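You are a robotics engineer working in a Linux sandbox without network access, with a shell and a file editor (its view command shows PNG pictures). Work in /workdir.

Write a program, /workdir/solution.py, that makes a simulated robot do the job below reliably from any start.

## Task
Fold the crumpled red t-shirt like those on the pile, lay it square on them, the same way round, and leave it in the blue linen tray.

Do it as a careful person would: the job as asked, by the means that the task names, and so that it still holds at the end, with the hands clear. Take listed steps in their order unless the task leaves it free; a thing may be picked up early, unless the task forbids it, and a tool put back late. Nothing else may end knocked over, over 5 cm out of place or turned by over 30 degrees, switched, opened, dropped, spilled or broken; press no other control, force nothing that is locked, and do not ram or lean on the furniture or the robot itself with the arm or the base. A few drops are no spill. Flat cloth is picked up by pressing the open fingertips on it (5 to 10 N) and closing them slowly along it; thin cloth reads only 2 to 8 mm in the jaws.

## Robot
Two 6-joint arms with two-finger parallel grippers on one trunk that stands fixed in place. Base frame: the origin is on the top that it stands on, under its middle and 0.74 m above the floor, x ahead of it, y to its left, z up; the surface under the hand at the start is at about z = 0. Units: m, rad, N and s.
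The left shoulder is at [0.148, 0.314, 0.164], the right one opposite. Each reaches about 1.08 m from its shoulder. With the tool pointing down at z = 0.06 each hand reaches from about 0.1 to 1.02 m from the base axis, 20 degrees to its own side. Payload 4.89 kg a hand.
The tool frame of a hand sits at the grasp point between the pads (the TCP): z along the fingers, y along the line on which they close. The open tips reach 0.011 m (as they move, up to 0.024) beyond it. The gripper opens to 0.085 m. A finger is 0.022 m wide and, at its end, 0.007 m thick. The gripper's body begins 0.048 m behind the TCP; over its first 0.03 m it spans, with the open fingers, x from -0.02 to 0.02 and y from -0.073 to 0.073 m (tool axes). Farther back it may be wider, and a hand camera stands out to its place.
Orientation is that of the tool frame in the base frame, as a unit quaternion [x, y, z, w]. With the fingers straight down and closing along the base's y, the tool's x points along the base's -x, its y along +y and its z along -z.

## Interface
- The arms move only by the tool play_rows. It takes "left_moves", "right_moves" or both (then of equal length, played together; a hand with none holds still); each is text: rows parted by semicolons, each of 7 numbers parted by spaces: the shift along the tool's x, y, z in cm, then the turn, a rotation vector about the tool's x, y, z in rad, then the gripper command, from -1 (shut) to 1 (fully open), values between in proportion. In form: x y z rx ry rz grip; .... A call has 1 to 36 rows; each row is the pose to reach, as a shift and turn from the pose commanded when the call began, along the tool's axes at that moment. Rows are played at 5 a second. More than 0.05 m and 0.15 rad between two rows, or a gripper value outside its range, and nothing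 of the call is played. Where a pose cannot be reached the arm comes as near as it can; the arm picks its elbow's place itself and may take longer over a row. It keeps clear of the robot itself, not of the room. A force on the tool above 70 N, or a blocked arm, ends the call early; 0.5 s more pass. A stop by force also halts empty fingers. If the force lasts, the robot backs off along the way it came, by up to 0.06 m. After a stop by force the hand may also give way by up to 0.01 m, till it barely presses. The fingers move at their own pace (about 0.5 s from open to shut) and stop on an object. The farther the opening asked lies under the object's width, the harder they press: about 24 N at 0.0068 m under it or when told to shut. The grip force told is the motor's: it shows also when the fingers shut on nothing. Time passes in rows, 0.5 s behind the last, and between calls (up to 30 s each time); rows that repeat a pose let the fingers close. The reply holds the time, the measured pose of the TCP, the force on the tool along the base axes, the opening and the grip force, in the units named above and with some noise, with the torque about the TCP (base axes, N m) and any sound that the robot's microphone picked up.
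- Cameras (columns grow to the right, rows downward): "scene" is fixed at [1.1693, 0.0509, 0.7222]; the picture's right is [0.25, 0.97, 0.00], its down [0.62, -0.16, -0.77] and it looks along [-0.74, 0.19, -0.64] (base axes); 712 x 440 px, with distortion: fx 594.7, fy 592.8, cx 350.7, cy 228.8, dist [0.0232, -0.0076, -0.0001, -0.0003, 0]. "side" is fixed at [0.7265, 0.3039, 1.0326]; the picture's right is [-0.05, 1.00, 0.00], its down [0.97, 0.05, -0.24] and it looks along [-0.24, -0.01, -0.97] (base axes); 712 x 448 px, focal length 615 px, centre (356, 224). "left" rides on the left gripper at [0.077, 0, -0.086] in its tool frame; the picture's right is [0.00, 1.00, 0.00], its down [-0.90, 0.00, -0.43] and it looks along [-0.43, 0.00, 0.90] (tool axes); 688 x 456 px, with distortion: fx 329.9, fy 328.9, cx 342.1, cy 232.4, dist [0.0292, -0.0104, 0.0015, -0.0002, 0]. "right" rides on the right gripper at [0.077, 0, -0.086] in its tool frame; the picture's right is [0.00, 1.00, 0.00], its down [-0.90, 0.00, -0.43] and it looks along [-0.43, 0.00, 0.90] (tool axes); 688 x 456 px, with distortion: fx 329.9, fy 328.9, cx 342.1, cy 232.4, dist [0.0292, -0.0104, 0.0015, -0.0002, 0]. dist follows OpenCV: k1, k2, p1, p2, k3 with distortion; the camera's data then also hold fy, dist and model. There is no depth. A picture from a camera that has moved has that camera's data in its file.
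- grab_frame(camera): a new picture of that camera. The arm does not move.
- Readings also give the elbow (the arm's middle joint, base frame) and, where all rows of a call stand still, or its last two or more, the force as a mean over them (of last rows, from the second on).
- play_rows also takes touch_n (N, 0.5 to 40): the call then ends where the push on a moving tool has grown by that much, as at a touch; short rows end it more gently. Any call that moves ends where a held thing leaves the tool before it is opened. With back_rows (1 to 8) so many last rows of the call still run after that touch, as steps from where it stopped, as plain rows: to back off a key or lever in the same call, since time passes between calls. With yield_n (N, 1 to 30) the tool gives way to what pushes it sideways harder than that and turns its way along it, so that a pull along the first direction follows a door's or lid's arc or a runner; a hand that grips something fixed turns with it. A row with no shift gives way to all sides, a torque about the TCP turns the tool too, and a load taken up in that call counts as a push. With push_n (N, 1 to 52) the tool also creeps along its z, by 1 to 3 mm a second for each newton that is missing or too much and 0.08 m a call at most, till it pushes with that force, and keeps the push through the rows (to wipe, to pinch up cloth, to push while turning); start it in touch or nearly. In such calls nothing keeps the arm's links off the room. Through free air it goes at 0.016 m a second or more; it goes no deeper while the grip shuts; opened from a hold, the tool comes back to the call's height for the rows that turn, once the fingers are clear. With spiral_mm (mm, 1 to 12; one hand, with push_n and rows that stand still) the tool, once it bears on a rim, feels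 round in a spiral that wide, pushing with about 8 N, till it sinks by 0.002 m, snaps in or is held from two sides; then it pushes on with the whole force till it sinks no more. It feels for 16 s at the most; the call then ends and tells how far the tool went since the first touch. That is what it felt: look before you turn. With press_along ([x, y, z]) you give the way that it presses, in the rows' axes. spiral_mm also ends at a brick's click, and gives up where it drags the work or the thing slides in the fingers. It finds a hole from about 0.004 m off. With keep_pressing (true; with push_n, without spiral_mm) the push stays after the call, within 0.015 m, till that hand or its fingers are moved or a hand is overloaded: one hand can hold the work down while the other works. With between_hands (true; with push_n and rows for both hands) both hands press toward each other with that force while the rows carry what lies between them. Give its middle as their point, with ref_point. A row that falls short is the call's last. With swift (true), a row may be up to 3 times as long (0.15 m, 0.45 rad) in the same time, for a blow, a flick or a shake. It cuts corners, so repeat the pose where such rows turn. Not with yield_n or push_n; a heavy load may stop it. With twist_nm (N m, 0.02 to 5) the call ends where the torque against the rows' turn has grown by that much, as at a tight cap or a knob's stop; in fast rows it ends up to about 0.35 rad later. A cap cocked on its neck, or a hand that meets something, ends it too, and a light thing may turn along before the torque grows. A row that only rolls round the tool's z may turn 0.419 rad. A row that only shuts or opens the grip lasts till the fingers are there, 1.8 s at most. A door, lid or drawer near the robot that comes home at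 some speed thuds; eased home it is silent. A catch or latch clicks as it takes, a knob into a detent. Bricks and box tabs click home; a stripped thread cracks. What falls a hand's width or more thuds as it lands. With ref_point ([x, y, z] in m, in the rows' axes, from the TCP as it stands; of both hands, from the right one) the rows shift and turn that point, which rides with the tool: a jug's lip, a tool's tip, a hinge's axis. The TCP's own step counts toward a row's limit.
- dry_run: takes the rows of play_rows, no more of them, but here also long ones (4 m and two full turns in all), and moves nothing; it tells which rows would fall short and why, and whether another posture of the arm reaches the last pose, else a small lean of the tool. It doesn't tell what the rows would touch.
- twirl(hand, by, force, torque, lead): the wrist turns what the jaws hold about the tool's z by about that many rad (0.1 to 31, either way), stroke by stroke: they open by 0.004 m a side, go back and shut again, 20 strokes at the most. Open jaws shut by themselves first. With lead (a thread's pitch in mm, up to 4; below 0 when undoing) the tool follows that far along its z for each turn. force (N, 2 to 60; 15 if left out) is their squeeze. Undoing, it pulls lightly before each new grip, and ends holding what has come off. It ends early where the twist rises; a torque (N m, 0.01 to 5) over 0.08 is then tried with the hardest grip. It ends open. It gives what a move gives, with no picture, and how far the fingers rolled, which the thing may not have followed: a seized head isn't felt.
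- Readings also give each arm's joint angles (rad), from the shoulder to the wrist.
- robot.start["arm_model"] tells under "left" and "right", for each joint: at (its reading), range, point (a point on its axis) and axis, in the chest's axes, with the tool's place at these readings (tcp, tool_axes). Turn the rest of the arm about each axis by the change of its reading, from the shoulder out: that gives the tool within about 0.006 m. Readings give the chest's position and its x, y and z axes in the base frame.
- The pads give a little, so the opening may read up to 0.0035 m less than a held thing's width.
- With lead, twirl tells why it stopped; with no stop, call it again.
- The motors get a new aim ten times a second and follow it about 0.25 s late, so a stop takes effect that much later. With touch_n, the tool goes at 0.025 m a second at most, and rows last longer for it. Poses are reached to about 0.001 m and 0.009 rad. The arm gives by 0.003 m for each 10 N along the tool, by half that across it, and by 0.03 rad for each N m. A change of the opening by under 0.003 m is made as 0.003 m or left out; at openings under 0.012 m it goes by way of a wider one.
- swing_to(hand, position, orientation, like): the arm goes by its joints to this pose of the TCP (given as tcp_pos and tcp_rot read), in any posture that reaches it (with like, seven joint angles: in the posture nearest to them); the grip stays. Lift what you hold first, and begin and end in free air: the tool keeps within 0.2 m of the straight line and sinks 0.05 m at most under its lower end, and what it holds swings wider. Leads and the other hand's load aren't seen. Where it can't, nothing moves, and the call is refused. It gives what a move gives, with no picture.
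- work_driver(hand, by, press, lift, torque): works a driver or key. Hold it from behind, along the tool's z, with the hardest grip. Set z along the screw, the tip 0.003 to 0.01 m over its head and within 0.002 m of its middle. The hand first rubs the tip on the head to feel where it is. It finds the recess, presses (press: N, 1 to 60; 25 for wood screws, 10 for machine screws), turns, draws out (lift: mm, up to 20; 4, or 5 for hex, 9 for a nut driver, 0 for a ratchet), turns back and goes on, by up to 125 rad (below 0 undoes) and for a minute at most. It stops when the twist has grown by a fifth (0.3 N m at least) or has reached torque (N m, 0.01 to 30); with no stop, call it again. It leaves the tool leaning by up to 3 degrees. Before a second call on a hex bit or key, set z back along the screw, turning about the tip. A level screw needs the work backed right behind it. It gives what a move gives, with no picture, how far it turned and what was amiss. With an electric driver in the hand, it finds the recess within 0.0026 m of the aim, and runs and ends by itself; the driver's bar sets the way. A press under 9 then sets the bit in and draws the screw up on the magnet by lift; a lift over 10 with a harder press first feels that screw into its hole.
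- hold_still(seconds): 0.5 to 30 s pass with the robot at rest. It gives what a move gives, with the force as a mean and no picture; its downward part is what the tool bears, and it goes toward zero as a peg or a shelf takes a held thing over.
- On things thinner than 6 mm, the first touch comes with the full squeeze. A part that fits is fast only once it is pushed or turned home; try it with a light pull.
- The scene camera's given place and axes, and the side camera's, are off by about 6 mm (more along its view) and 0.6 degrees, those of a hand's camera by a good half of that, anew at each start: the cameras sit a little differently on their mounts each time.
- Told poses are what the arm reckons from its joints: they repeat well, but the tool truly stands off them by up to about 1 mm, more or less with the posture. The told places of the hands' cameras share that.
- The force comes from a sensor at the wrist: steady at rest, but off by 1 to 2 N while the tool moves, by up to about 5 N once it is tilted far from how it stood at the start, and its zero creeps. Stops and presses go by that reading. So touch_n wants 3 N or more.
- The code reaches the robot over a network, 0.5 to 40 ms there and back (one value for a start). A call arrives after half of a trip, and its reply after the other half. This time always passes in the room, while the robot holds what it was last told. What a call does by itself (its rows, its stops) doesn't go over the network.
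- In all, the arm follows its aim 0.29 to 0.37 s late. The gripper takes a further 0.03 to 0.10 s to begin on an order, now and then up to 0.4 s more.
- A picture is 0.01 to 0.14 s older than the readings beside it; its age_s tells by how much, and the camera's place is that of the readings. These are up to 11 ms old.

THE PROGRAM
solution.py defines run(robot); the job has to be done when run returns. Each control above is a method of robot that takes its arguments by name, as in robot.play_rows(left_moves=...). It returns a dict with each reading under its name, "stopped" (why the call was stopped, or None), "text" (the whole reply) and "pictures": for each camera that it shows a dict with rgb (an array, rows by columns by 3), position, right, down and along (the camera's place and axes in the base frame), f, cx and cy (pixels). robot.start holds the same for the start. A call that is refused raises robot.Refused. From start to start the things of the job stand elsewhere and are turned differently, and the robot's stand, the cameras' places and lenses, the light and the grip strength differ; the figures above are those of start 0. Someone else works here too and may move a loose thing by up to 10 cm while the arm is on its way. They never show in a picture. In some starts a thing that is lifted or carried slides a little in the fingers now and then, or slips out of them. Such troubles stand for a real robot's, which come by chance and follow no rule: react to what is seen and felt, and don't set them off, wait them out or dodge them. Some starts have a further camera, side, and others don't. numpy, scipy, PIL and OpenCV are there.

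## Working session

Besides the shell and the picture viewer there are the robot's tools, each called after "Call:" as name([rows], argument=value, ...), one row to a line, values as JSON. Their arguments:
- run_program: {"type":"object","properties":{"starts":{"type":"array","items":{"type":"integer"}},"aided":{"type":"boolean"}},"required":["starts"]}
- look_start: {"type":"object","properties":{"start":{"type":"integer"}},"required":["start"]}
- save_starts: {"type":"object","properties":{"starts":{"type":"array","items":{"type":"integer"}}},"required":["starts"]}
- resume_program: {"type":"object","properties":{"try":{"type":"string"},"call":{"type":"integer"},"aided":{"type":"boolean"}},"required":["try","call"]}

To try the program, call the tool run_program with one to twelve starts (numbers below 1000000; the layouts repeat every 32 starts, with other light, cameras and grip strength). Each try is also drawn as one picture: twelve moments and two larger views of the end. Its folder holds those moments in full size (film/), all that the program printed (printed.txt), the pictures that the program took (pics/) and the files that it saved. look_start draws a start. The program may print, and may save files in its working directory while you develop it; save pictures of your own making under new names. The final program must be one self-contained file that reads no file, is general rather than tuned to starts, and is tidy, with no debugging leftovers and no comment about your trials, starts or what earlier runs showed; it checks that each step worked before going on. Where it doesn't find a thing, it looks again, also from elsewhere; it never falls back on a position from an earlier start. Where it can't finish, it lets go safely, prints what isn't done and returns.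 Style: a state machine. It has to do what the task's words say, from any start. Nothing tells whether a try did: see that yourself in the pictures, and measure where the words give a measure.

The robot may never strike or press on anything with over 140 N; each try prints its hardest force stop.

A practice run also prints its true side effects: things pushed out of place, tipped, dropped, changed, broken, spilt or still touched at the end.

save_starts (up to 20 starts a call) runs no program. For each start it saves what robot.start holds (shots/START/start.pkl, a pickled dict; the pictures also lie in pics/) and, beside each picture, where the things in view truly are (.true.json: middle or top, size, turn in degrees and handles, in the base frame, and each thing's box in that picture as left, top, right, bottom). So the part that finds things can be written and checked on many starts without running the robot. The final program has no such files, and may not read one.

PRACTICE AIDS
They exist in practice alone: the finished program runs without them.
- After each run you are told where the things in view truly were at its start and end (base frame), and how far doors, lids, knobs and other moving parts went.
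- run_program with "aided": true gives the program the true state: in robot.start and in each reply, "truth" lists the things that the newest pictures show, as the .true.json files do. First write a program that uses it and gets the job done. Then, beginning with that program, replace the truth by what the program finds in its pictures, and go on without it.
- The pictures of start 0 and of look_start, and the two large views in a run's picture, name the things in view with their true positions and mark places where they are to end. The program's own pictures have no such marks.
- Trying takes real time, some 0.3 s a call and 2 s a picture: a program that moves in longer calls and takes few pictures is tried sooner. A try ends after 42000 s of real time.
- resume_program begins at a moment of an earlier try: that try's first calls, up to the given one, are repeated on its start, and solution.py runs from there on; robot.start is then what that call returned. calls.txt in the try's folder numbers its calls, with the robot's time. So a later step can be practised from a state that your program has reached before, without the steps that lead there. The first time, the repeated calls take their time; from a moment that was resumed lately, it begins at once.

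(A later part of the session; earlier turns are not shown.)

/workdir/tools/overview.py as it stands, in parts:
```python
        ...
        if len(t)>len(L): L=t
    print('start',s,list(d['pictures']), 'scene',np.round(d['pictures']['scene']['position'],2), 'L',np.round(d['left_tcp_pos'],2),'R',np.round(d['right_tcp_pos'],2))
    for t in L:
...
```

View /workdir/view/ov_scene0.jpg

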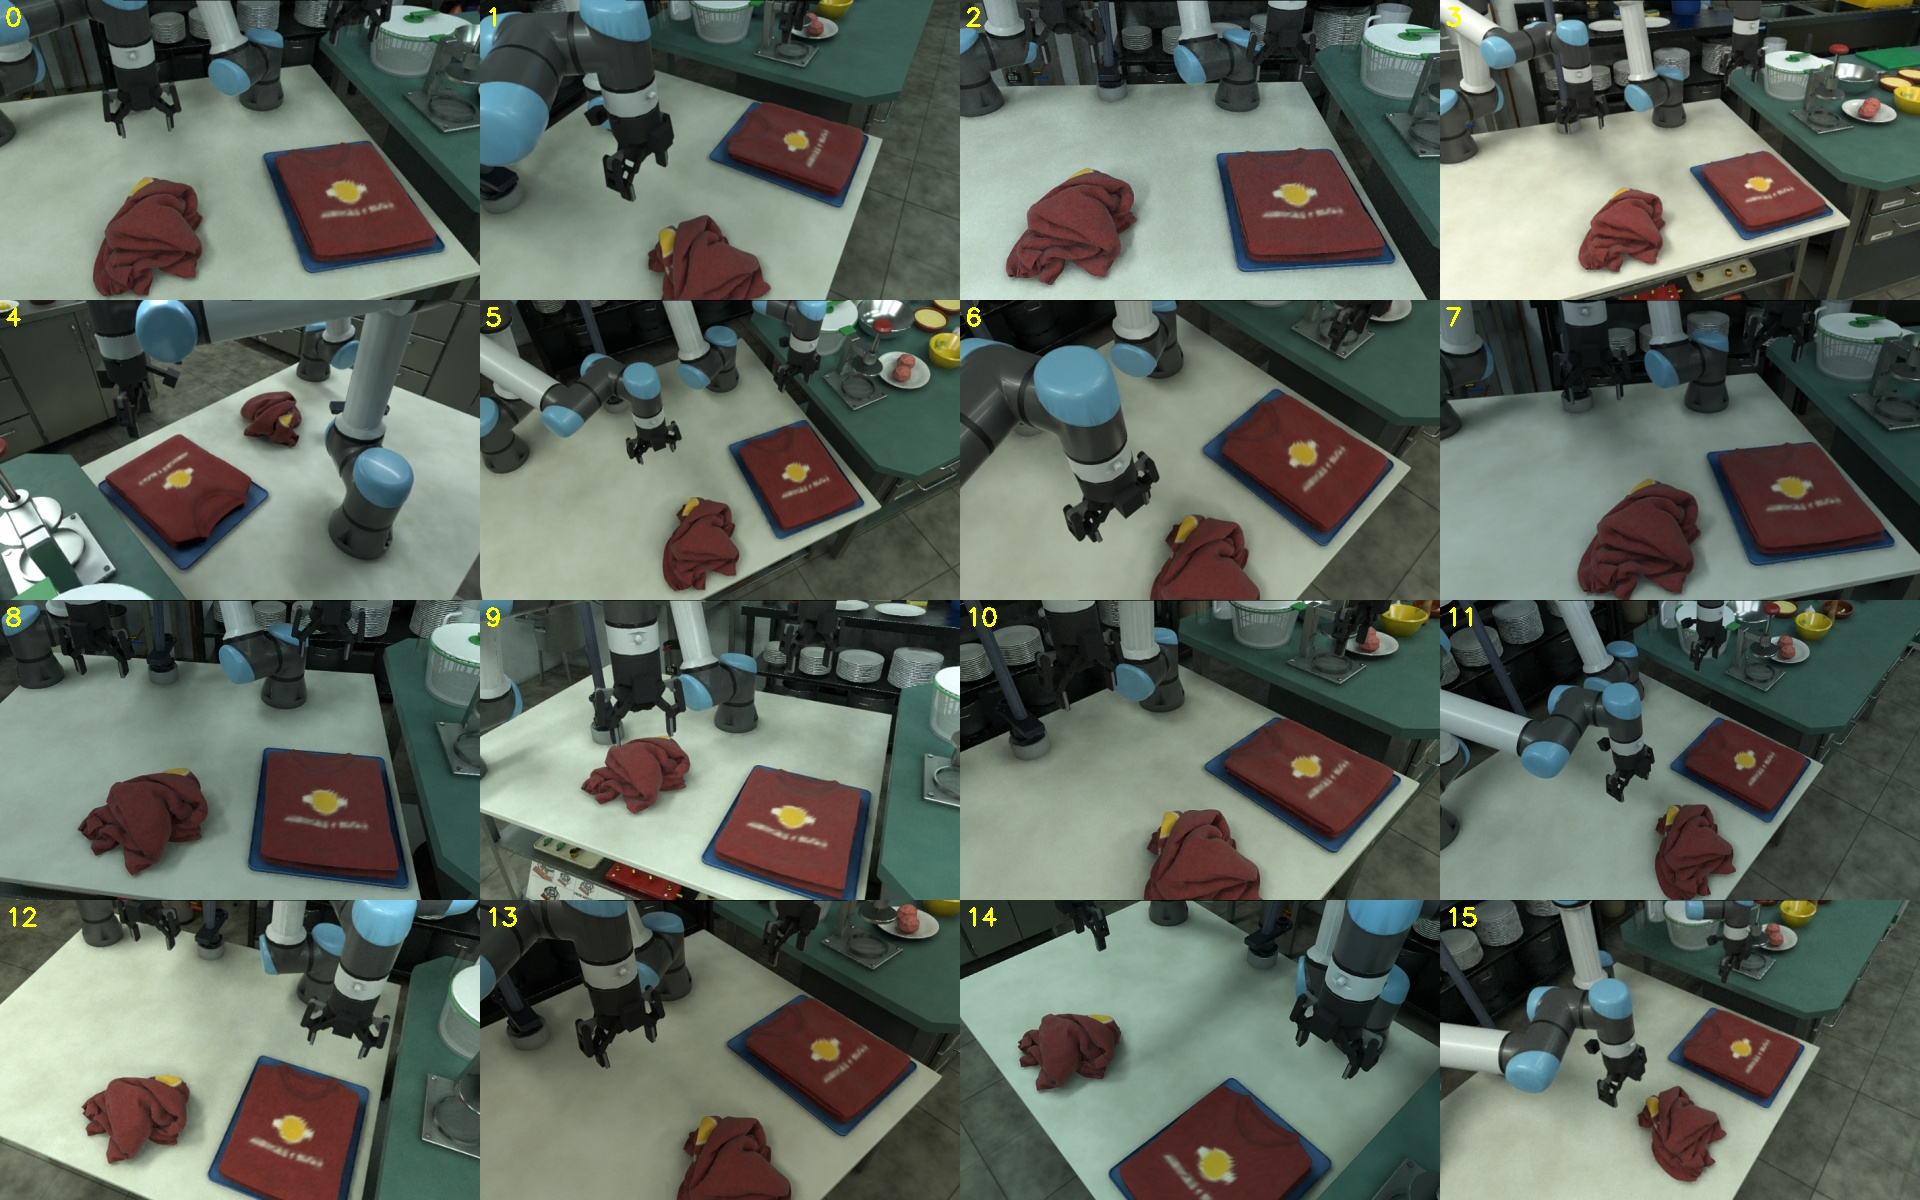

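View /workdir/view/ov_scene1.jpg

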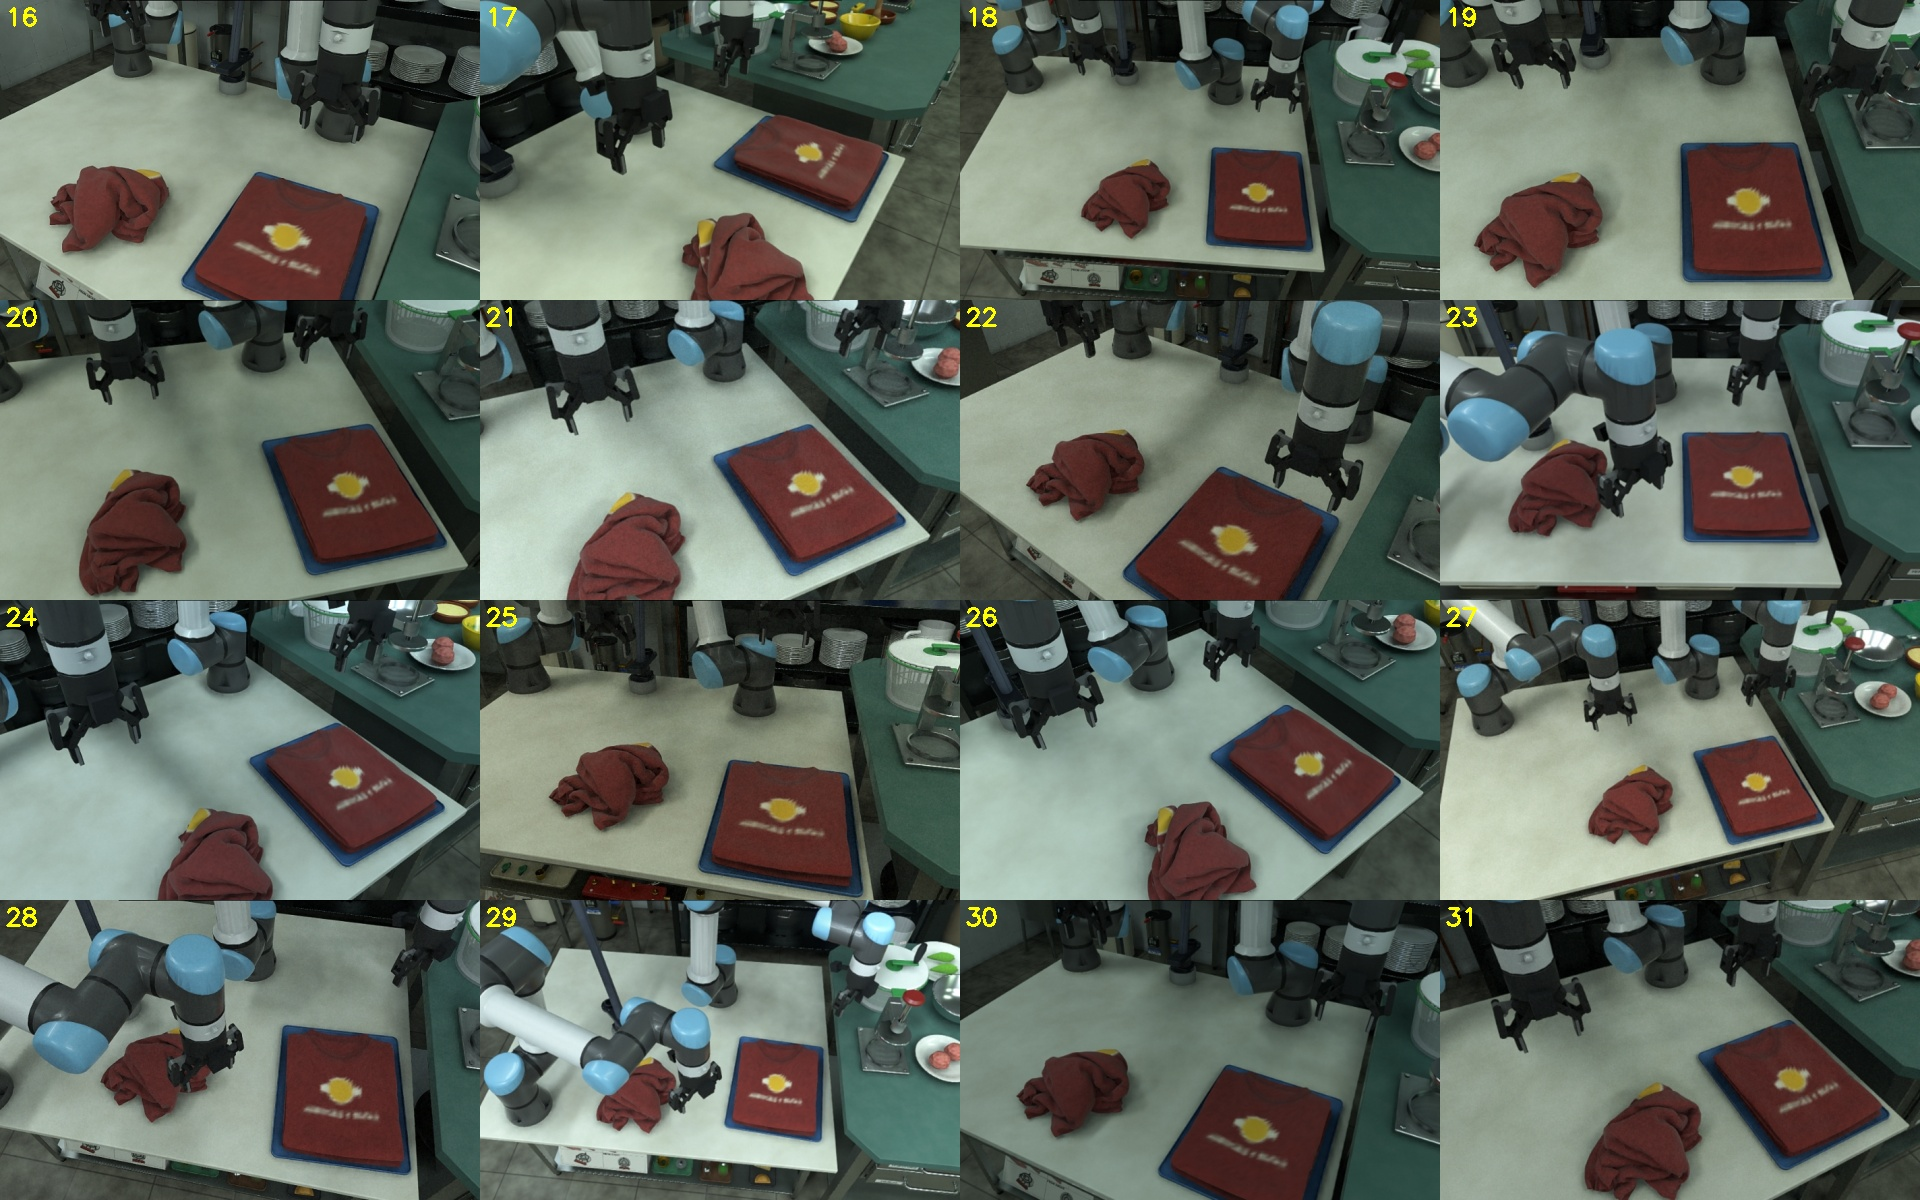

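View /workdir/view/ov_side0.jpg

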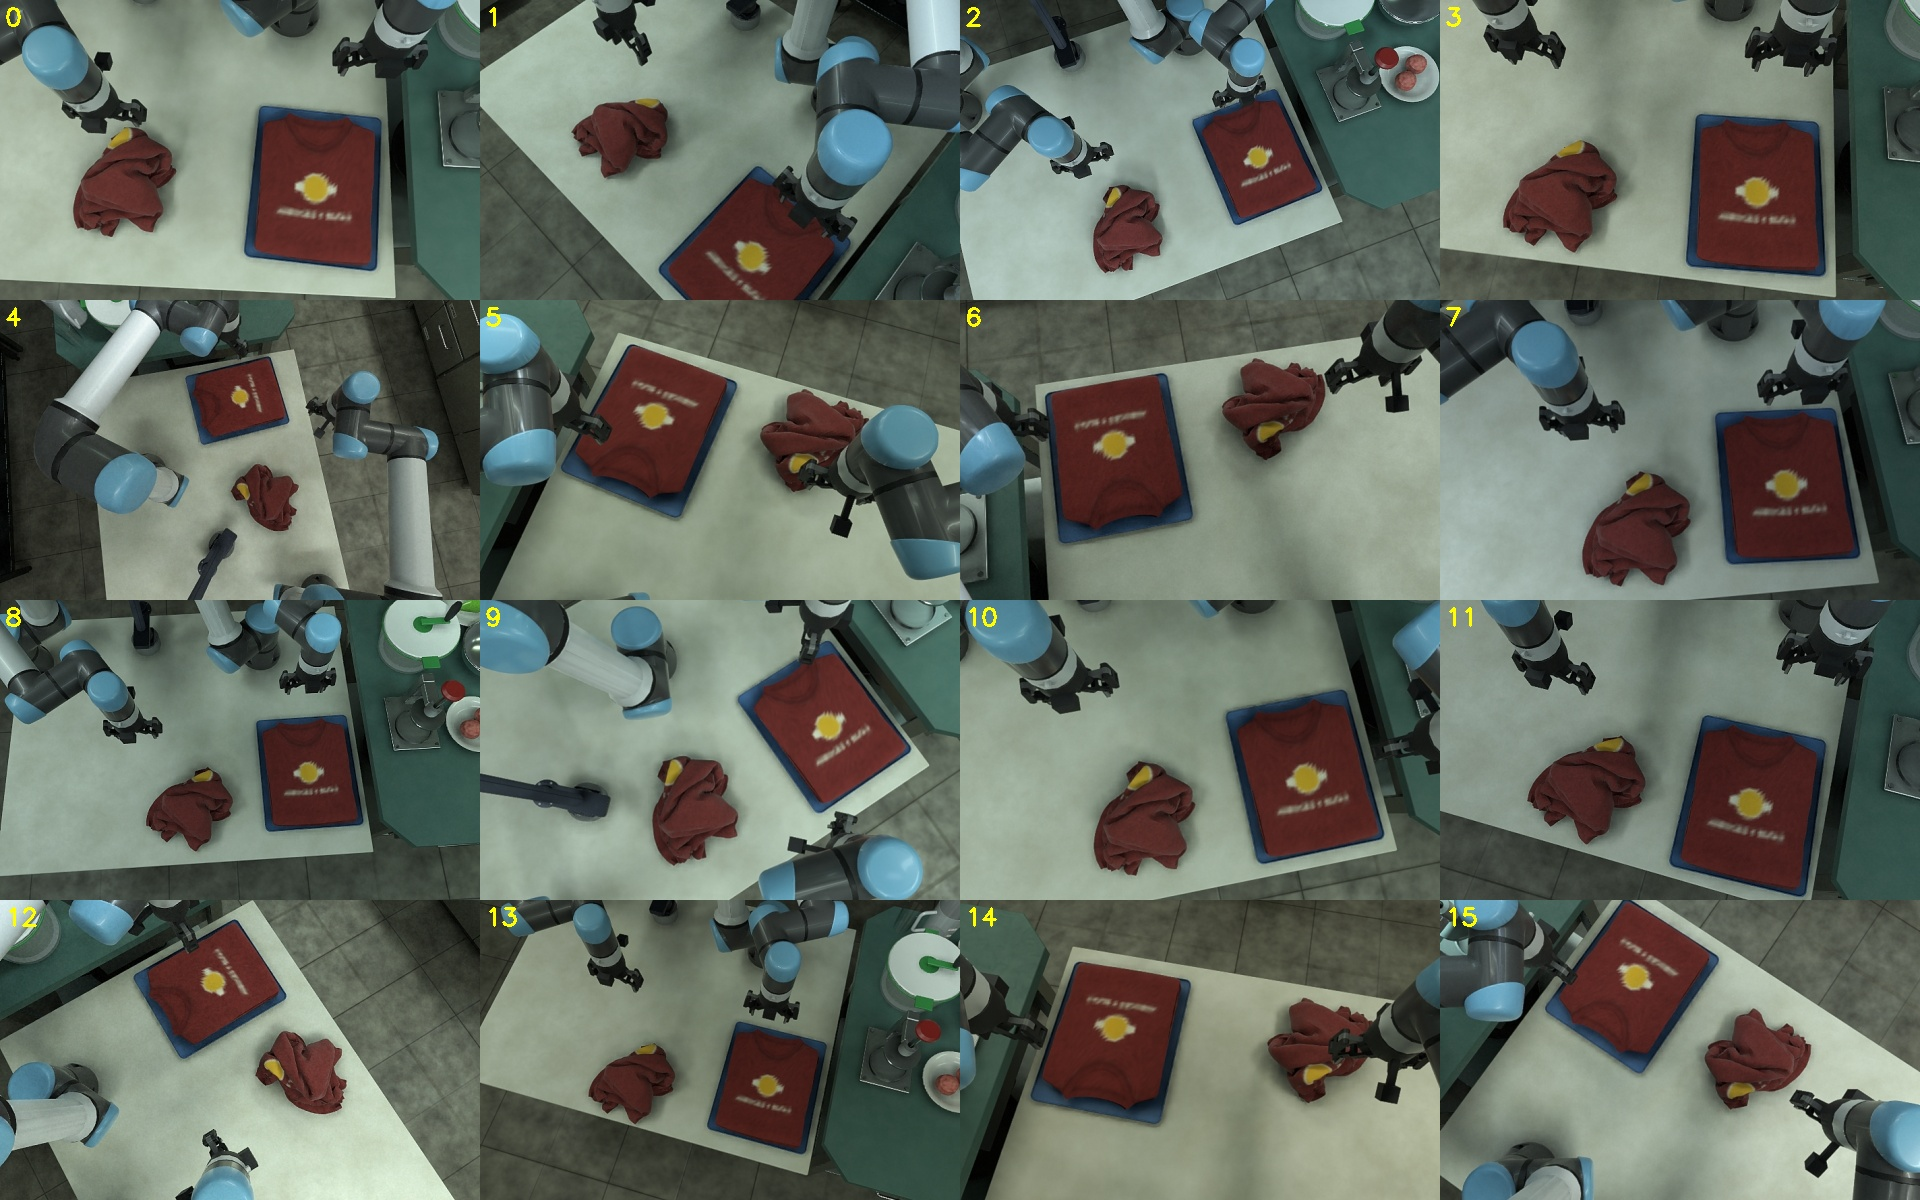

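```bash
cd /workdir; cat > tools/geo.py <<'E'
import numpy as np, cv2, json, pickle
def project(cam, P):
    P=np.asarray(P,float)
    d=P-np.asarray(cam['position'])
    z=d@np.asarray(cam['along']); x=d@np.asarray(cam['right'])/z; y=d@np.asarray(cam['down'])/z
    r2=x*x+y*y
    if cam.get('dist') is not None:
        k1,k2,p1,p2,k3=cam['dist']
        s=1+k1*r2+k2*r2**2+k3*r2**3
        x,y=x*s+2*p1*x*y+p2*(r2+2*x*x), y*s+p1*(r2+2*y*y)+2*p2*x*y
    u=cam['f']*x+cam['cx']; v=cam.get('fy',cam['f'])*y+cam['cy']
    bad=(z<0.02)|(r2>2.5)
    return np.stack([np.where(bad,-1e4,u),np.where(bad,-1e4,v)],-1)
def ortho(cam,x0=-0.5,x1=1.1,y0=-1.0,y1=1.1,res=0.003,z=0):
    xs=np.arange(x1,x0,-res); ys=np.arange(y1,y0,-res)
    X,Y=np.meshgrid(xs,ys,indexing='ij')
    uv=project(cam,np.stack([X,Y,np.full_like(X,z)],-1)).astype(np.float32)
    im=cv2.remap(cam['rgb'],uv[...,0],uv[...,1],cv2.INTER_LINEAR)
    return im
def grid(im,x0=-0.5,x1=1.1,y0=-1.0,y1=1.1,res=0.003,step=0.1):
    im=im.copy(); o=im.copy()
    for x in np.arange(np.ceil(x0/step)*step,x1,step):
        r=int(round((x1-x)/res)); cv2.line(o,(0,r),(im.shape[1],r),(255,255,0),1)
    for y in np.arange(np.ceil(y0/step)*step,y1,step):
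        c=int(round((y1-y)/res)); cv2.line(o,(c,0),(c,im.shape[0]),(255,255,0),1)
    im=cv2.addWeighted(im,0.8,o,0.2,0)
    for x in np.arange(np.ceil(x0/step)*step,x1,step):
        r=int(round((x1-x)/res)); cv2.putText(im,f'{x:.1f}',(0,r+4),0,0.35,(255,255,0),1)
    for y in np.arange(np.ceil(y0/step)*step,y1,step):
        c=int(round((y1-y)/res)); cv2.putText(im,f'{y:.1f}',(c-12,10),0,0.33,(255,255,0),1)
    return im
def loadpic(path):
    c=json.load(open(path[:-4]+'.json')); c['rgb']=cv2.imread(path)[:,:,::-1].copy(); return c
def start(s): return pickle.load(open(f'/workdir/shots/{s}/start.pkl','rb'))
E
cat > tools/ov2.py <<'E'
import sys; sys.path.insert(0,'tools')
from geo import *
ims=[]
for s,c in [(18,'scene'),(8,'side'),(27,'scene'),(29,'scene'),(4,'side'),(28,'scene')]:
    im=grid(ortho(start(s)['pictures'][c])); cv2.putText(im,f'{s} {c}',(30,40),0,0.8,(255,255,255),2); ims.append(im)
cv2.imwrite('view/o.jpg',np.vstack([np.hstack(ims[:3]),np.hstack(ims[3:])])[:,:,::-1])
import json
for s in range(32):
    T=json.load(open(f'shots/{s}/pics/000_scene.true.json'))['things']
    sh=[t for t in T if t['name']=='red staff t-shirt'][0]
    c=np.array(sh['centre']); n=np.array(sh['neck']); a=np.arctan2(*(n-c)[[1,0]])
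    R=np.array([[np.cos(a),np.sin(a),0],[-np.sin(a),np.cos(a),0],[0,0,1]])
    print(s,round(np.degrees(a)),np.round((np.array(sh['own_corners']+[sh['neck']])-c)@R.T,3)[:,:2].tolist())
E
python3 tools/ov2.py
```

```text
0 -178 [[-0.128, 0.034], [-0.048, 0.016], [-0.007, -0.069], [-0.089, 0.115], [0.121, -0.0]]
1 174 [[-0.127, 0.035], [-0.047, 0.016], [-0.008, -0.068], [-0.089, 0.115], [0.122, 0.0]]
2 180 [[-0.128, 0.034], [-0.048, 0.016], [-0.008, -0.069], [-0.089, 0.115], [0.121, 0.0]]
3 170 [[-0.129, 0.032], [-0.048, 0.015], [-0.007, -0.069], [-0.09, 0.114], [0.121, -0.0]]
4 111 [[-0.129, 0.033], [-0.048, 0.015], [-0.008, -0.069], [-0.09, 0.115], [0.121, -0.0]]
5 171 [[-0.128, 0.032], [-0.048, 0.014], [-0.008, -0.069], [-0.09, 0.114], [0.122, 0.0]]
6 156 [[-0.128, 0.034], [-0.047, 0.015], [-0.007, -0.069], [-0.089, 0.115], [0.121, 0.0]]
7 170 [[-0.128, 0.033], [-0.047, 0.015], [-0.007, -0.07], [-0.089, 0.114], [0.121, 0.0]]
8 152 [[-0.128, 0.035], [-0.048, 0.016], [-0.009, -0.069], [-0.089, 0.116], [0.121, 0.0]]
9 129 [[-0.129, 0.033], [-0.048, 0.016], [-0.008, -0.068], [-0.089, 0.114], [0.121, -0.0]]
10 171 [[-0.128, 0.033], [-0.048, 0.015], [-0.008, -0.069], [-0.089, 0.114], [0.122, 0.0]]
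11 163 [[-0.129, 0.034], [-0.048, 0.015], [-0.008, -0.068], [-0.09, 0.114], [0.121, -0.0]]
12 147 [[-0.128, 0.034], [-0.048, 0.015], [-0.008, -0.069], [-0.09, 0.115], [0.121, -0.0]]
13 168 [[-0.128, 0.033], [-0.047, 0.015], [-0.007, -0.069], [-0.09, 0.115], [0.122, -0.0]]
14 170 [[-0.129, 0.035], [-0.048, 0.016], [-0.009, -0.068], [-0.088, 0.116], [0.121, -0.0]]
15 -178 [[-0.128, 0.034], [-0.047, 0.015], [-0.008, -0.069], [-0.088, 0.115], [0.121, -0.0]]
16 149 [[-0.128, 0.034], [-0.047, 0.016], [-0.007, -0.069], [-0.088, 0.115], [0.122, -0.0]]
17 170 [[-0.129, 0.033], [-0.047, 0.015], [-0.008, -0.069], [-0.089, 0.114], [0.121, -0.0]]
18 162 [[-0.128, 0.034], [-0.047, 0.016], [-0.008, -0.069], [-0.089, 0.115], [0.121, -0.0]]
19 149 [[-0.128, 0.034], [-0.047, 0.015], [-0.007, -0.069], [-0.089, 0.115], [0.122, 0.0]]
20 -171 [[-0.127, 0.033], [-0.047, 0.015], [-0.007, -0.07], [-0.089, 0.114], [0.121, -0.0]]
21 169 [[-0.127, 0.035], [-0.047, 0.016], [-0.008, -0.068], [-0.089, 0.116], [0.121, 0.0]]
22 -179 [[-0.128, 0.033], [-0.048, 0.015], [-0.008, -0.069], [-0.089, 0.114], [0.121, 0.0]]
23 143 [[-0.129, 0.034], [-0.048, 0.015], [-0.008, -0.069], [-0.089, 0.114], [0.121, 0.0]]
24 165 [[-0.128, 0.033], [-0.048, 0.015], [-0.007, -0.069], [-0.089, 0.114], [0.121, 0.0]]
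25 157 [[-0.129, 0.033], [-0.048, 0.015], [-0.007, -0.069], [-0.09, 0.113], [0.121, 0.0]]
26 -176 [[-0.129, 0.034], [-0.048, 0.016], [-0.008, -0.069], [-0.09, 0.115], [0.12, -0.0]]
27 155 [[-0.128, 0.034], [-0.048, 0.015], [-0.007, -0.069], [-0.089, 0.114], [0.122, -0.0]]
28 111 [[-0.128, 0.035], [-0.047, 0.016], [-0.008, -0.069], [-0.089, 0.115], [0.121, 0.0]]
29 128 [[-0.128, 0.033], [-0.048, 0.015], [-0.008, -0.069], [-0.09, 0.114], [0.121, -0.0]]
30 164 [[-0.129, 0.034], [-0.048, 0.015], [-0.009, -0.069], [-0.089, 0.115], [0.121, 0.0]]
31 148 [[-0.128, 0.034], [-0.047, 0.015], [-0.008, -0.069], [-0.089, 0.114], [0.121, 0.0]]
```

View /workdir/view/o.jpg

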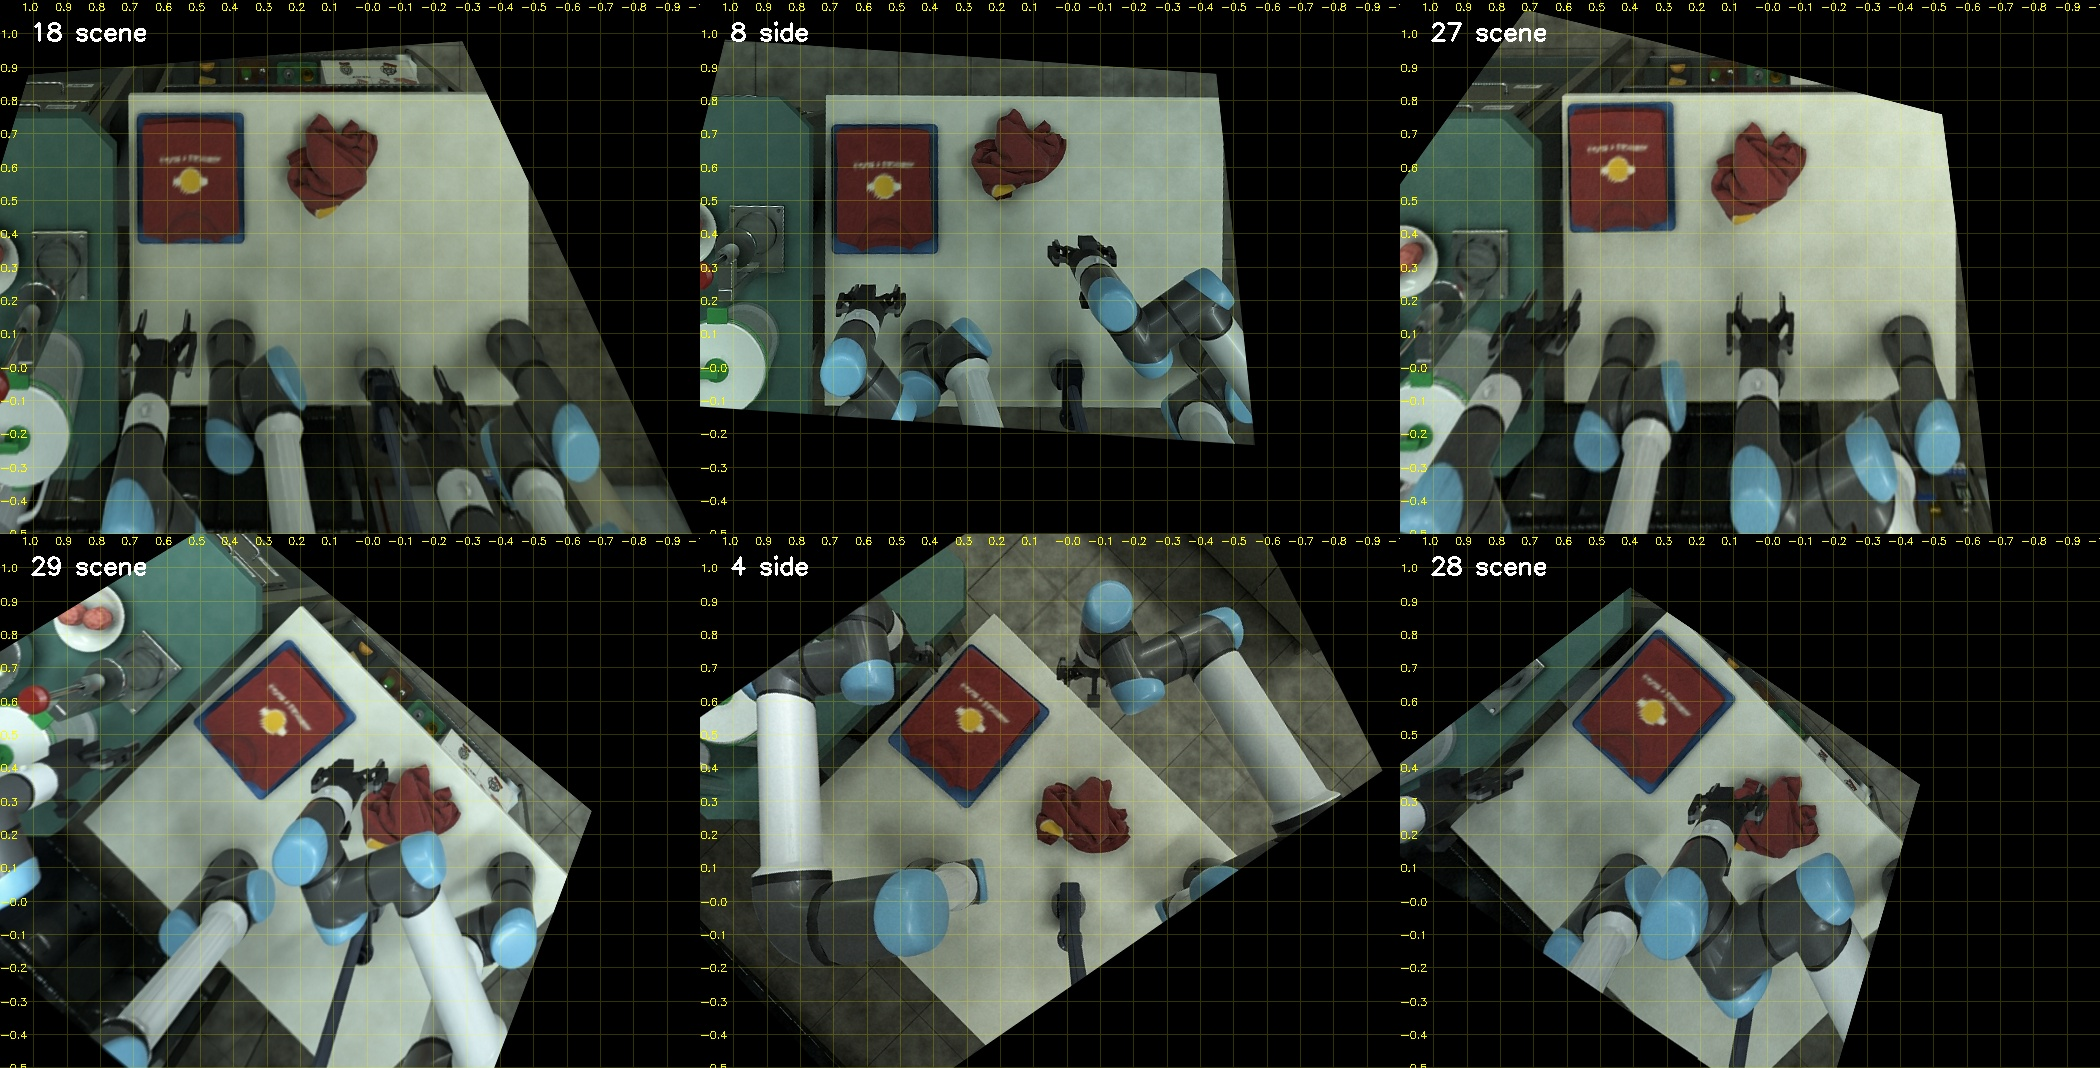

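```bash
cd /workdir; mkdir -p exp; cat > exp/base.py <<'E'
import time, math, pickle, os
import numpy as np, cv2
from scipy.spatial.transform import Rotation as Rot, Slerp
H=('left','right')
def down(yaw=0.0, lean=0.0, lean_dir=0.0):
    """fingers down; yaw turns the closing line from base y; tips lean toward lean_dir"""
    R=Rot.from_euler('z',yaw)*Rot.from_quat([0,1,0,0])
    ax=np.array([math.sin(lean_dir),-math.cos(lean_dir),0.0])
    return Rot.from_rotvec(ax*lean)*R
class Bot:
    def __init__(s,robot):
        s.r=robot; s.last=robot.start; s.t0=time.time(); s.n=0
        s.grip={h:(1.0 if robot.start[h+'_finger_gap']>0.03 else -1.0) for h in H}
        s.sync()
    def sync(s):
        s.p={h:np.array(s.last[h+'_tcp_pos'],float) for h in H}
        s.R={h:Rot.from_quat(s.last[h+'_tcp_rot']) for h in H}
    def log(s,tag,o):
        s.n+=1
        m=f"[{s.n} {tag}] real {time.time()-s.t0:.0f} clock {o.get('clock')} stop {o.get('stopped')}"
        for h in H:
            if h+'_tcp_pos' in o: m+=f" | {h[0]} {np.round(o[h+'_tcp_pos'],3)} F {o[h+'_force']} gap {o[h+'_finger_gap']}"
        for t in o.get('truth',[]) or []:
            if t['name']=='red staff t-shirt': m+=f"\n      open {t['lies_open']} neck {t['neck']} corners {t['own_corners']} top {t['top_z']}"
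        print(m,flush=True)
    def play(s,paths,tag='',**kw):
        a={}
        for h,rows in paths.items():
            L=[]
            for p,R,g in rows:
                d=s.R[h].inv().apply(p-s.p[h])*100; w=(s.R[h].inv()*R).as_rotvec()
                L.append(' '.join(f'{v:.4f}' for v in [*d,*w,g]))
            a[h+'_moves']='; '.join(L)
        o=s.r.play_rows(**a,**kw); s.last=o; s.log(tag,o)
        for h,rows in paths.items():
            s.grip[h]=rows[-1][2]
        s.sync()
        return o
    def line(s,h,p0,R0,p1,R1,n,g):
        sl=Slerp([0,1],Rot.concatenate([R0,R1]))
        return [(p0+(p1-p0)*k/n,sl(k/n),g) for k in range(1,n+1)]
    def move(s,tag='',step=0.045,grip=None,kw={},**to):
        n=1; T={}
        for h,v in to.items():
            p,R=v if isinstance(v,tuple) else (v,s.R[h])
            p=np.array(p,float); T[h]=(p,R)
            n=max(n,math.ceil(np.linalg.norm(p-s.p[h])/step),math.ceil((s.R[h].inv()*R).magnitude()/0.14))
        P={h:s.line(h,s.p[h],s.R[h],p,R,n,s.grip[h] if grip is None else grip) for h,(p,R) in T.items()}
        for i in range(0,n,36):
            o=s.play({h:r[i:i+36] for h,r in P.items()},tag,**kw)
            if o['stopped']: break
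        return o
    def jaw(s,hs,g,n=1,**kw):
        return s.play({h:[(s.p[h],s.R[h],s.grip[h]+(g-s.grip[h])*(k+1)/n) for k in range(n)] for h in hs},'jaw',**kw)
    def look(s,*cams):
        out={}
        for c in cams:
            o=s.r.grab_frame(camera=c); s.log('look '+c,o); out.update(o['pictures']); s.seen=o
        return out
def shirt(o):
    return [t for t in o['truth'] if t['name']=='red staff t-shirt'][0]
E
cat > exp/e1.py <<'E'
def run(robot):
    print(os.getcwd(), [a for a in dir(robot) if not a.startswith('_')])
    b=Bot(robot)
    T=shirt(robot.start); n=np.array(T['neck'])
    o=b.move(right=([n[0],n[1],0.10],down()),left=([0.35,0.45,0.4],down()))
    print(o['text']); print({k:type(v) for k,v in o.items()}, list(o['pictures']))
    b.look('right')
    b.jaw(['right'],0.0)
    o=b.move(right=[n[0],n[1],0.0],step=0.02,kw=dict(touch_n=5))
    print(o['text'])
    o=b.jaw(['right'],-1,n=5,push_n=7)
    print(o['text'])
    o=b.move(right=[n[0],n[1],0.3])
    b.look('scene','right')
    o=b.move(right=[n[0],n[1]-0.1,0.85])
    print(o['text'])
    o=robot.hold_still(seconds=2); b.log('hold',o)
    b.look('scene','side','right')
E
cat exp/base.py exp/e1.py > solution.py
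```

```text
(no output)
```

Call:
run_program(starts=[18], aided=true)

```text
start 18: the program ran to its end; ended at 16 s after 13 calls; force stops 0; side effects: staff tee is still touched; picture: runs/003_start18/film.png
truly, at the start (base frame, m): blue linen tray inside top [0.564, 0.537, 0.004], turned 90.0 degrees; red staff t-shirt middle [0.618, 0.13, 0.039], its own corners (two of the hem, then the upper outer ends) [[0.729, 0.057, 0.002], [0.658, 0.1, 0.002], [0.647, 0.193, 0.001], [0.666, -0.007, 0.001]], the middle of its top edge [0.503, 0.168, 0.002], 14% lying open; folded staff t-shirt middle [0.566, 0.534, 0.033], turned 91.0 degrees; folded staff t-shirt middle [0.557, 0.538, 0.013], turned 89.0 degrees; blue linen tray middle [0.564, 0.537, 0.005], turned 90.0 degrees; burger press plunger middle [0.44, 0.87, 0.302], slid to -0.0 (shut 0.0, open 0.085)
truly, at the end (base frame, m): blue linen tray inside top [0.564, 0.537, 0.004], turned 90.0 degrees; red staff t-shirt middle [0.543, 0.125, 0.26], its own corners (two of the hem, then the upper outer ends) [[0.489, 0.077, 0.002], [0.61, 0.08, 0.002], [0.502, 0.188, 0.186], [0.455, 0.102, 0.219]], the middle of its top edge [0.504, 0.141, 0.428], 10% lying open; folded staff t-shirt middle [0.566, 0.534, 0.033], turned 91.0 degrees; burger press plunger middle [0.44, 0.87, 0.302], slid to -0.0 (shut 0.0, open 0.085)
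truly, parts that move: burger press plunger slides from 0 (shut) to 85 (open) mm: -0 at the start, -0 to -0 on the way, -0 at the end
.136, 0.034]] top 0.311
[7 look scene] real 216 clock None stop None
      open 0.13 neck [0.505, 0.17, 0.246] corners [[0.721, 0.055, 0.002], [0.653, 0.103, 0.002], [0.478, 0.223, 0.013], [0.481, 0.134, 0.034]] top 0.311
[8 look right] real 218 clock None stop None
      open 0.13 neck [0.505, 0.17, 0.246] corners [[0.721, 0.055, 0.002], [0.653, 0.103, 0.002], [0.48, 0.221, 0.012], [0.481, 0.13, 0.034]] top 0.311
[9 ] real 264 clock 13.0 stop None | l [0.35 0.45 0.4 ] F [-0.1, 0.2, 0.1] gap 0.0853 | r [0.503 0.136 0.479] F [0.7, -0.2, -1.1] gap 0.008
      open 0.1 neck [0.504, 0.141, 0.428] corners [[0.488, 0.07, 0.002], [0.61, 0.08, 0.002], [0.506, 0.18, 0.185], [0.454, 0.109, 0.219]] top 0.491
clock: 13.0
left_tcp_pos: [0.3501, 0.4501, 0.3998]
left_tcp_rot: [0.0, 1.0, 0.0, 0.0]
left_force: [-0.1, 0.2, 0.1]
left_moment: [-0.04, -0.04, 0.0]
left_finger_gap: 0.0853
left_grip_force: 0.1
left_joint angles: [-0.581, -0.534, 0.0, 1.815, 1.279, 1.571, -0.581]
left_elbow: [-0.1169, 0.295, 0.5299]
right_tcp_pos: [0.5035, 0.1359, 0.4788]
right_tcp_rot: [0.0, 1.0, 0.0, 0.001]
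right_force: [0.7, -0.2, -1.1]
right_moment: [0.02, 0.17, 0.0]
right_finger_gap: 0.008
right_grip_force: 22.1
right_joint angles: [0.709, 0.812, 0.0, 0.019, 0.834, 1.571, 0.707]
right_elbow: [0.2901, -0.214, 0.4569]
right hand out of reach, approached as far as the arm can: row 5 (row 5: joint 3 at its end (1 is at the shoulder); short by 0.032 m and 0.0 rad)
right joints allow a turn about the tool's z of: [2.269, -3.665]
chest position: [0.0, -0.0002, 0.164]
chest axes: [[1.0, 0.0, 0.0], [0.0, 1.0, 0.0], [0.0, 0.0, 1.0]]
[10 hold] real 324 clock 15.5 stop None | l [0.35 0.45 0.4 ] F [-0.5, 0.4, 0.0] gap 0.0853 | r [0.503 0.136 0.479] F [0.6, -0.1, -0.8] gap 0.008
      open 0.1 neck [0.504, 0.141, 0.428] corners [[0.489, 0.077, 0.002], [0.61, 0.08, 0.002], [0.502, 0.188, 0.186], [0.455, 0.102, 0.219]] top 0.492
[11 look scene] real 326 clock None stop None
      open 0.1 neck [0.504, 0.141, 0.428] corners [[0.489, 0.077, 0.002], [0.61, 0.08, 0.002], [0.502, 0.188, 0.186], [0.455, 0.102, 0.219]] top 0.492
[12 look side] real 328 clock None stop None
      open 0.1 neck [0.504, 0.141, 0.428] corners [[0.489, 0.077, 0.002], [0.61, 0.08, 0.002], [0.502, 0.188, 0.186], [0.455, 0.102, 0.219]] top 0.492
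[13 look right] real 329 clock None stop None
      open 0.1 neck [0.504, 0.141, 0.428] corners [[0.489, 0.077, 0.002], [0.61, 0.08, 0.002], [0.502, 0.188, 0.186], [0.455, 0.102, 0.219]] top 0.492
```

```bash
cd /workdir; ls -R runs/003_start18 | head -60; cat runs/003_start18/printed.txt | cut -c1-260 | head -90; cat runs/003_start18/calls.txt | cut -c1-200
```

```text
runs/003_start18:
calls.txt
film
film.png
pics
printed.txt
solution.py

runs/003_start18/film:
00_0s.png
01_0s.png
02_7s.png
03_7s.png
04_7s.png
05_11s.png
06_11s.png
07_16s.png
08_16s.png
09_16s.png
10_16s.png
11_16s.png

runs/003_start18/pics:
000_left.json
000_left.png
000_right.json
000_right.png
000_scene.json
000_scene.png
000_side.json
000_side.png
002_right.json
002_right.png
008_scene.json
008_scene.png
009_right.json
009_right.png
012_scene.json
012_scene.png
013_side.json
013_side.png
014_right.json
014_right.png
/workdir/runs/003_start18 ['Refused', 'start']
[1 ] real 5 clock 2.1 stop None | l [0.35 0.45 0.4 ] F [0.3, 0.4, 0.3] gap 0.0853 | r [0.503 0.168 0.1  ] F [0.0, 0.4, 0.6] gap 0.0853
      open 0.14 neck [0.503, 0.168, 0.002] corners [[0.729, 0.057, 0.002], [0.658, 0.1, 0.002], [0.647, 0.193, 0.001], [0.666, -0.007, 0.001]] top 0.112
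clock: 2.1
left_tcp_pos: [0.35, 0.4499, 0.3999]
left_tcp_rot: [0.0, 1.0, 0.001, 0.001]
left_force: [0.3, 0.4, 0.3]
left_moment: [-0.06, 0.02, 0.0]
left_finger_gap: 0.0853
left_grip_force: 0.1
left_joint angles: [-0.579, -0.536, 0.0, 1.815, 1.281, 1.571, -0.579]
left_elbow: [-0.118, 0.2948, 0.5288]
right_tcp_pos: [0.5034, 0.1679, 0.1001]
right_tcp_rot: [0.0, 1.0, -0.002, -0.001]
right_force: [0.0, 0.4, 0.6]
right_moment: [-0.06, -0.01, -0.01]
right_finger_gap: 0.0853
right_grip_force: 0.0
right_joint angles: [0.742, 0.672, 0.0, 1.304, 1.972, 1.571, 0.742]
right_elbow: [0.2501, -0.2362, 0.497]
left joints allow a turn about the tool's z of: [2.443, -3.491]
right joints allow a turn about the tool's z of: [2.269, -3.665]
chest position: [0.0, -0.0002, 0.164]
chest axes: [[1.0, 0.0001, 0.0], [-0.0001, 1.0, 0.0], [0.0, 0.0, 1.0]]
{'stopped': <class 'NoneType'>, 'text': <class 'str'>, 'clock': <class 'float'>, 'left_tcp_pos': <class 'list'>, 'left_tcp_rot': <class 'list'>, 'left_force': <class 'list'>, 'left_moment': <class 'list'>, 'left_finger_gap': <class 'float'>, 'left_grip_force':
[2 look right] real 6 clock None stop None
      open 0.14 neck [0.503, 0.168, 0.002] corners [[0.729, 0.057, 0.002], [0.658, 0.1, 0.002], [0.647, 0.193, 0.001], [0.666, -0.007, 0.001]] top 0.112
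[3 jaw] real 12 clock 3.4 stop None | l [0.35 0.45 0.4 ] F [-0.1, 0.4, 0.1] gap 0.0853 | r [0.503 0.168 0.1  ] F [-0.1, 0.2, 0.4] gap 0.0428
      open 0.14 neck [0.503, 0.168, 0.002] corners [[0.729, 0.057, 0.002], [0.658, 0.1, 0.002], [0.647, 0.193, 0.001], [0.666, -0.007, 0.001]] top 0.112
[4 ] real 93 clock 7.3 stop stopped in row 5 (right hand): the force on the tool changed by as much as was asked; the commanded pose now lies on the row's line, as far along as the tool got | l [0.35 0.45 0.4 ] F [-0.4, 0.3, 0.1] gap 0.0853 | r [0.503 0.168 0.
      open 0.14 neck [0.505, 0.169, 0.001] corners [[0.729, 0.057, 0.002], [0.658, 0.1, 0.002], [0.647, 0.193, 0.001], [0.666, -0.007, 0.001]] top 0.11
clock: 7.3
left_tcp_pos: [0.3501, 0.45, 0.3998]
left_tcp_rot: [0.0, 1.0, 0.0, 0.0]
left_force: [-0.4, 0.3, 0.1]
left_moment: [-0.04, -0.08, 0.0]
left_finger_gap: 0.0853
left_grip_force: 0.0
left_joint angles: [-0.581, -0.534, 0.0, 1.815, 1.279, 1.571, -0.581]
left_elbow: [-0.1169, 0.295, 0.5299]
right_tcp_pos: [0.5032, 0.1684, 0.0289]
right_tcp_rot: [0.0, 1.0, -0.002, 0.0]
right_force: [-0.2, 0.1, 4.2]
right_moment: [-0.09, 0.01, -0.01]
right_finger_gap: 0.0428
right_grip_force: 1.1
right_joint angles: [0.744, 0.75, 0.0, 1.367, 2.115, 1.573, 0.744]
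right_elbow: [0.2691, -0.2191, 0.4749]
right joints allow a turn about the tool's z of: [2.269, -3.665]
chest position: [0.0, -0.0002, 0.164]
chest axes: [[1.0, 0.0, 0.0001], [0.0, 1.0, 0.0], [-0.0001, 0.0, 1.0]]
stopped in row 5 (right hand): the force on the tool changed by as much as was asked; the commanded pose now lies on the row's line, as far along as the tool got
[5 jaw] real 163 clock 9.3 stop None | l [0.35 0.45 0.4 ] F [-0.1, 0.6, 0.0] gap 0.0853 | r [0.503 0.168 0.031] F [-0.1, 0.6, 6.3] gap 0.0084
      open 0.14 neck [0.509, 0.166, 0.001] corners [[0.728, 0.057, 0.002], [0.657, 0.1, 0.002], [0.647, 0.194, 0.001], [0.659, -0.007, 0.001]] top 0.11
clock: 9.3
left_tcp_pos: [0.3501, 0.45, 0.3998]
left_tcp_rot: [0.0, 1.0, 0.0, 0.0]
left_force: [-0.1, 0.6, 0.0]
left_mean force: [-0.14, 0.39, 0.04]
left_moment: [-0.1, -0.04, 0.0]
left_finger_gap: 0.0853
left_grip_force: 0.1
left_joint angles: [-0.581, -0.534, 0.0, 1.815, 1.279, 1.571, -0.581]
left_elbow: [-0.1169, 0.295, 0.5299]
right_tcp_pos: [0.5033, 0.1685, 0.0308]
right_tcp_rot: [0.0, 1.0, 0.003, 0.003]
right_force: [-0.1, 0.6, 6.3]
right_mean force: [0.17, 0.09, 7.48]
right_moment: [-0.03, -0.06, -0.01]
right_finger_gap: 0.0084
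right_grip_force: 23.8
right_joint angles: [0.742, 0.745, 0.0, 1.375, 2.128, 1.573, 0.742]
right_elbow: [0.268, -0.2202, 0.4761]
right joints allow a turn about the tool's z of: [2.269, -3.665]
chest position: [0.0, -0.0002, 0.164]
chest axes: [[1.0, 0.0, 0.0001], [0.0, 1.0, 0.0], [-0.0001, 0.0, 1.0]]
[6 ] real 215 clock 11.2 stop None | l [0.35 0.45 0.4 ] F [-0.3, 0.5, 0.1] gap 0.0853 | r [0.504 0.169 0.297] F [0.5, 0.1, -1.0] gap 0.008
      open 0.13 neck [0.505, 0.17, 0.246] corners [[0.721, 0.055, 0.002], [0.653, 0.103, 0.002], [0.477, 0.224, 0.013], [0.48, 0.136, 0.034]] top 0.311
[7 look scene] real 216 clock None stop None
      open 0.13 neck [0.505, 0.17, 0.246] corners [[0.721, 0.055, 0.002], [0.653, 0.103, 0.002], [0.478, 0.223, 0.013], [0.481, 0.134, 0.034]] top 0.311
[8 look right] real 218 clock None stop None
      open 0.13 neck [0.505, 0.17, 0.246] corners [[0.721, 0.055, 0.002], [0.653, 0.103, 0.002], [0.48, 0.221, 0.012], [0.481, 0.13, 0.034]] top 0.311
[9 ] real 264 clock 13.0 stop None | l [0.35 0.45 0.4 ] F [-0.1, 0.2, 0.1] gap 0.0853 | r [0.503 0.136 0.479] F [0.7, -0.2, -1.1] gap 0.008
      open 0.1 neck [0.504, 0.141, 0.428] corners [[0.488, 0.07, 0.002], [0.61, 0.08, 0.002], [0.506, 0.18, 0.185], [0.454, 0.109, 0.219]] top 0.491
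clock: 13.0
left_tcp_pos: [0.3501, 0.4501, 0.3998]
left_tcp_rot: [0.0, 1.0, 0.0, 0.0]
left_force: [-0.1, 0.2, 0.1]
left_moment: [-0.04, -0.04, 0.0]
left_finger_gap: 0.0853
1 2.1 s play_rows
2 2.1 s grab_frame
3 3.4 s play_rows
4 7.3 s play_rows
5 9.3 s play_rows
6 11.2 s play_rows
7 11.2 s grab_frame
8 11.2 s grab_frame
9 13.0 s play_rows
10 15.5 s hold_still
11 15.5 s grab_frame
12 15.5 s grab_frame
13 15.6 s grab_frame
```

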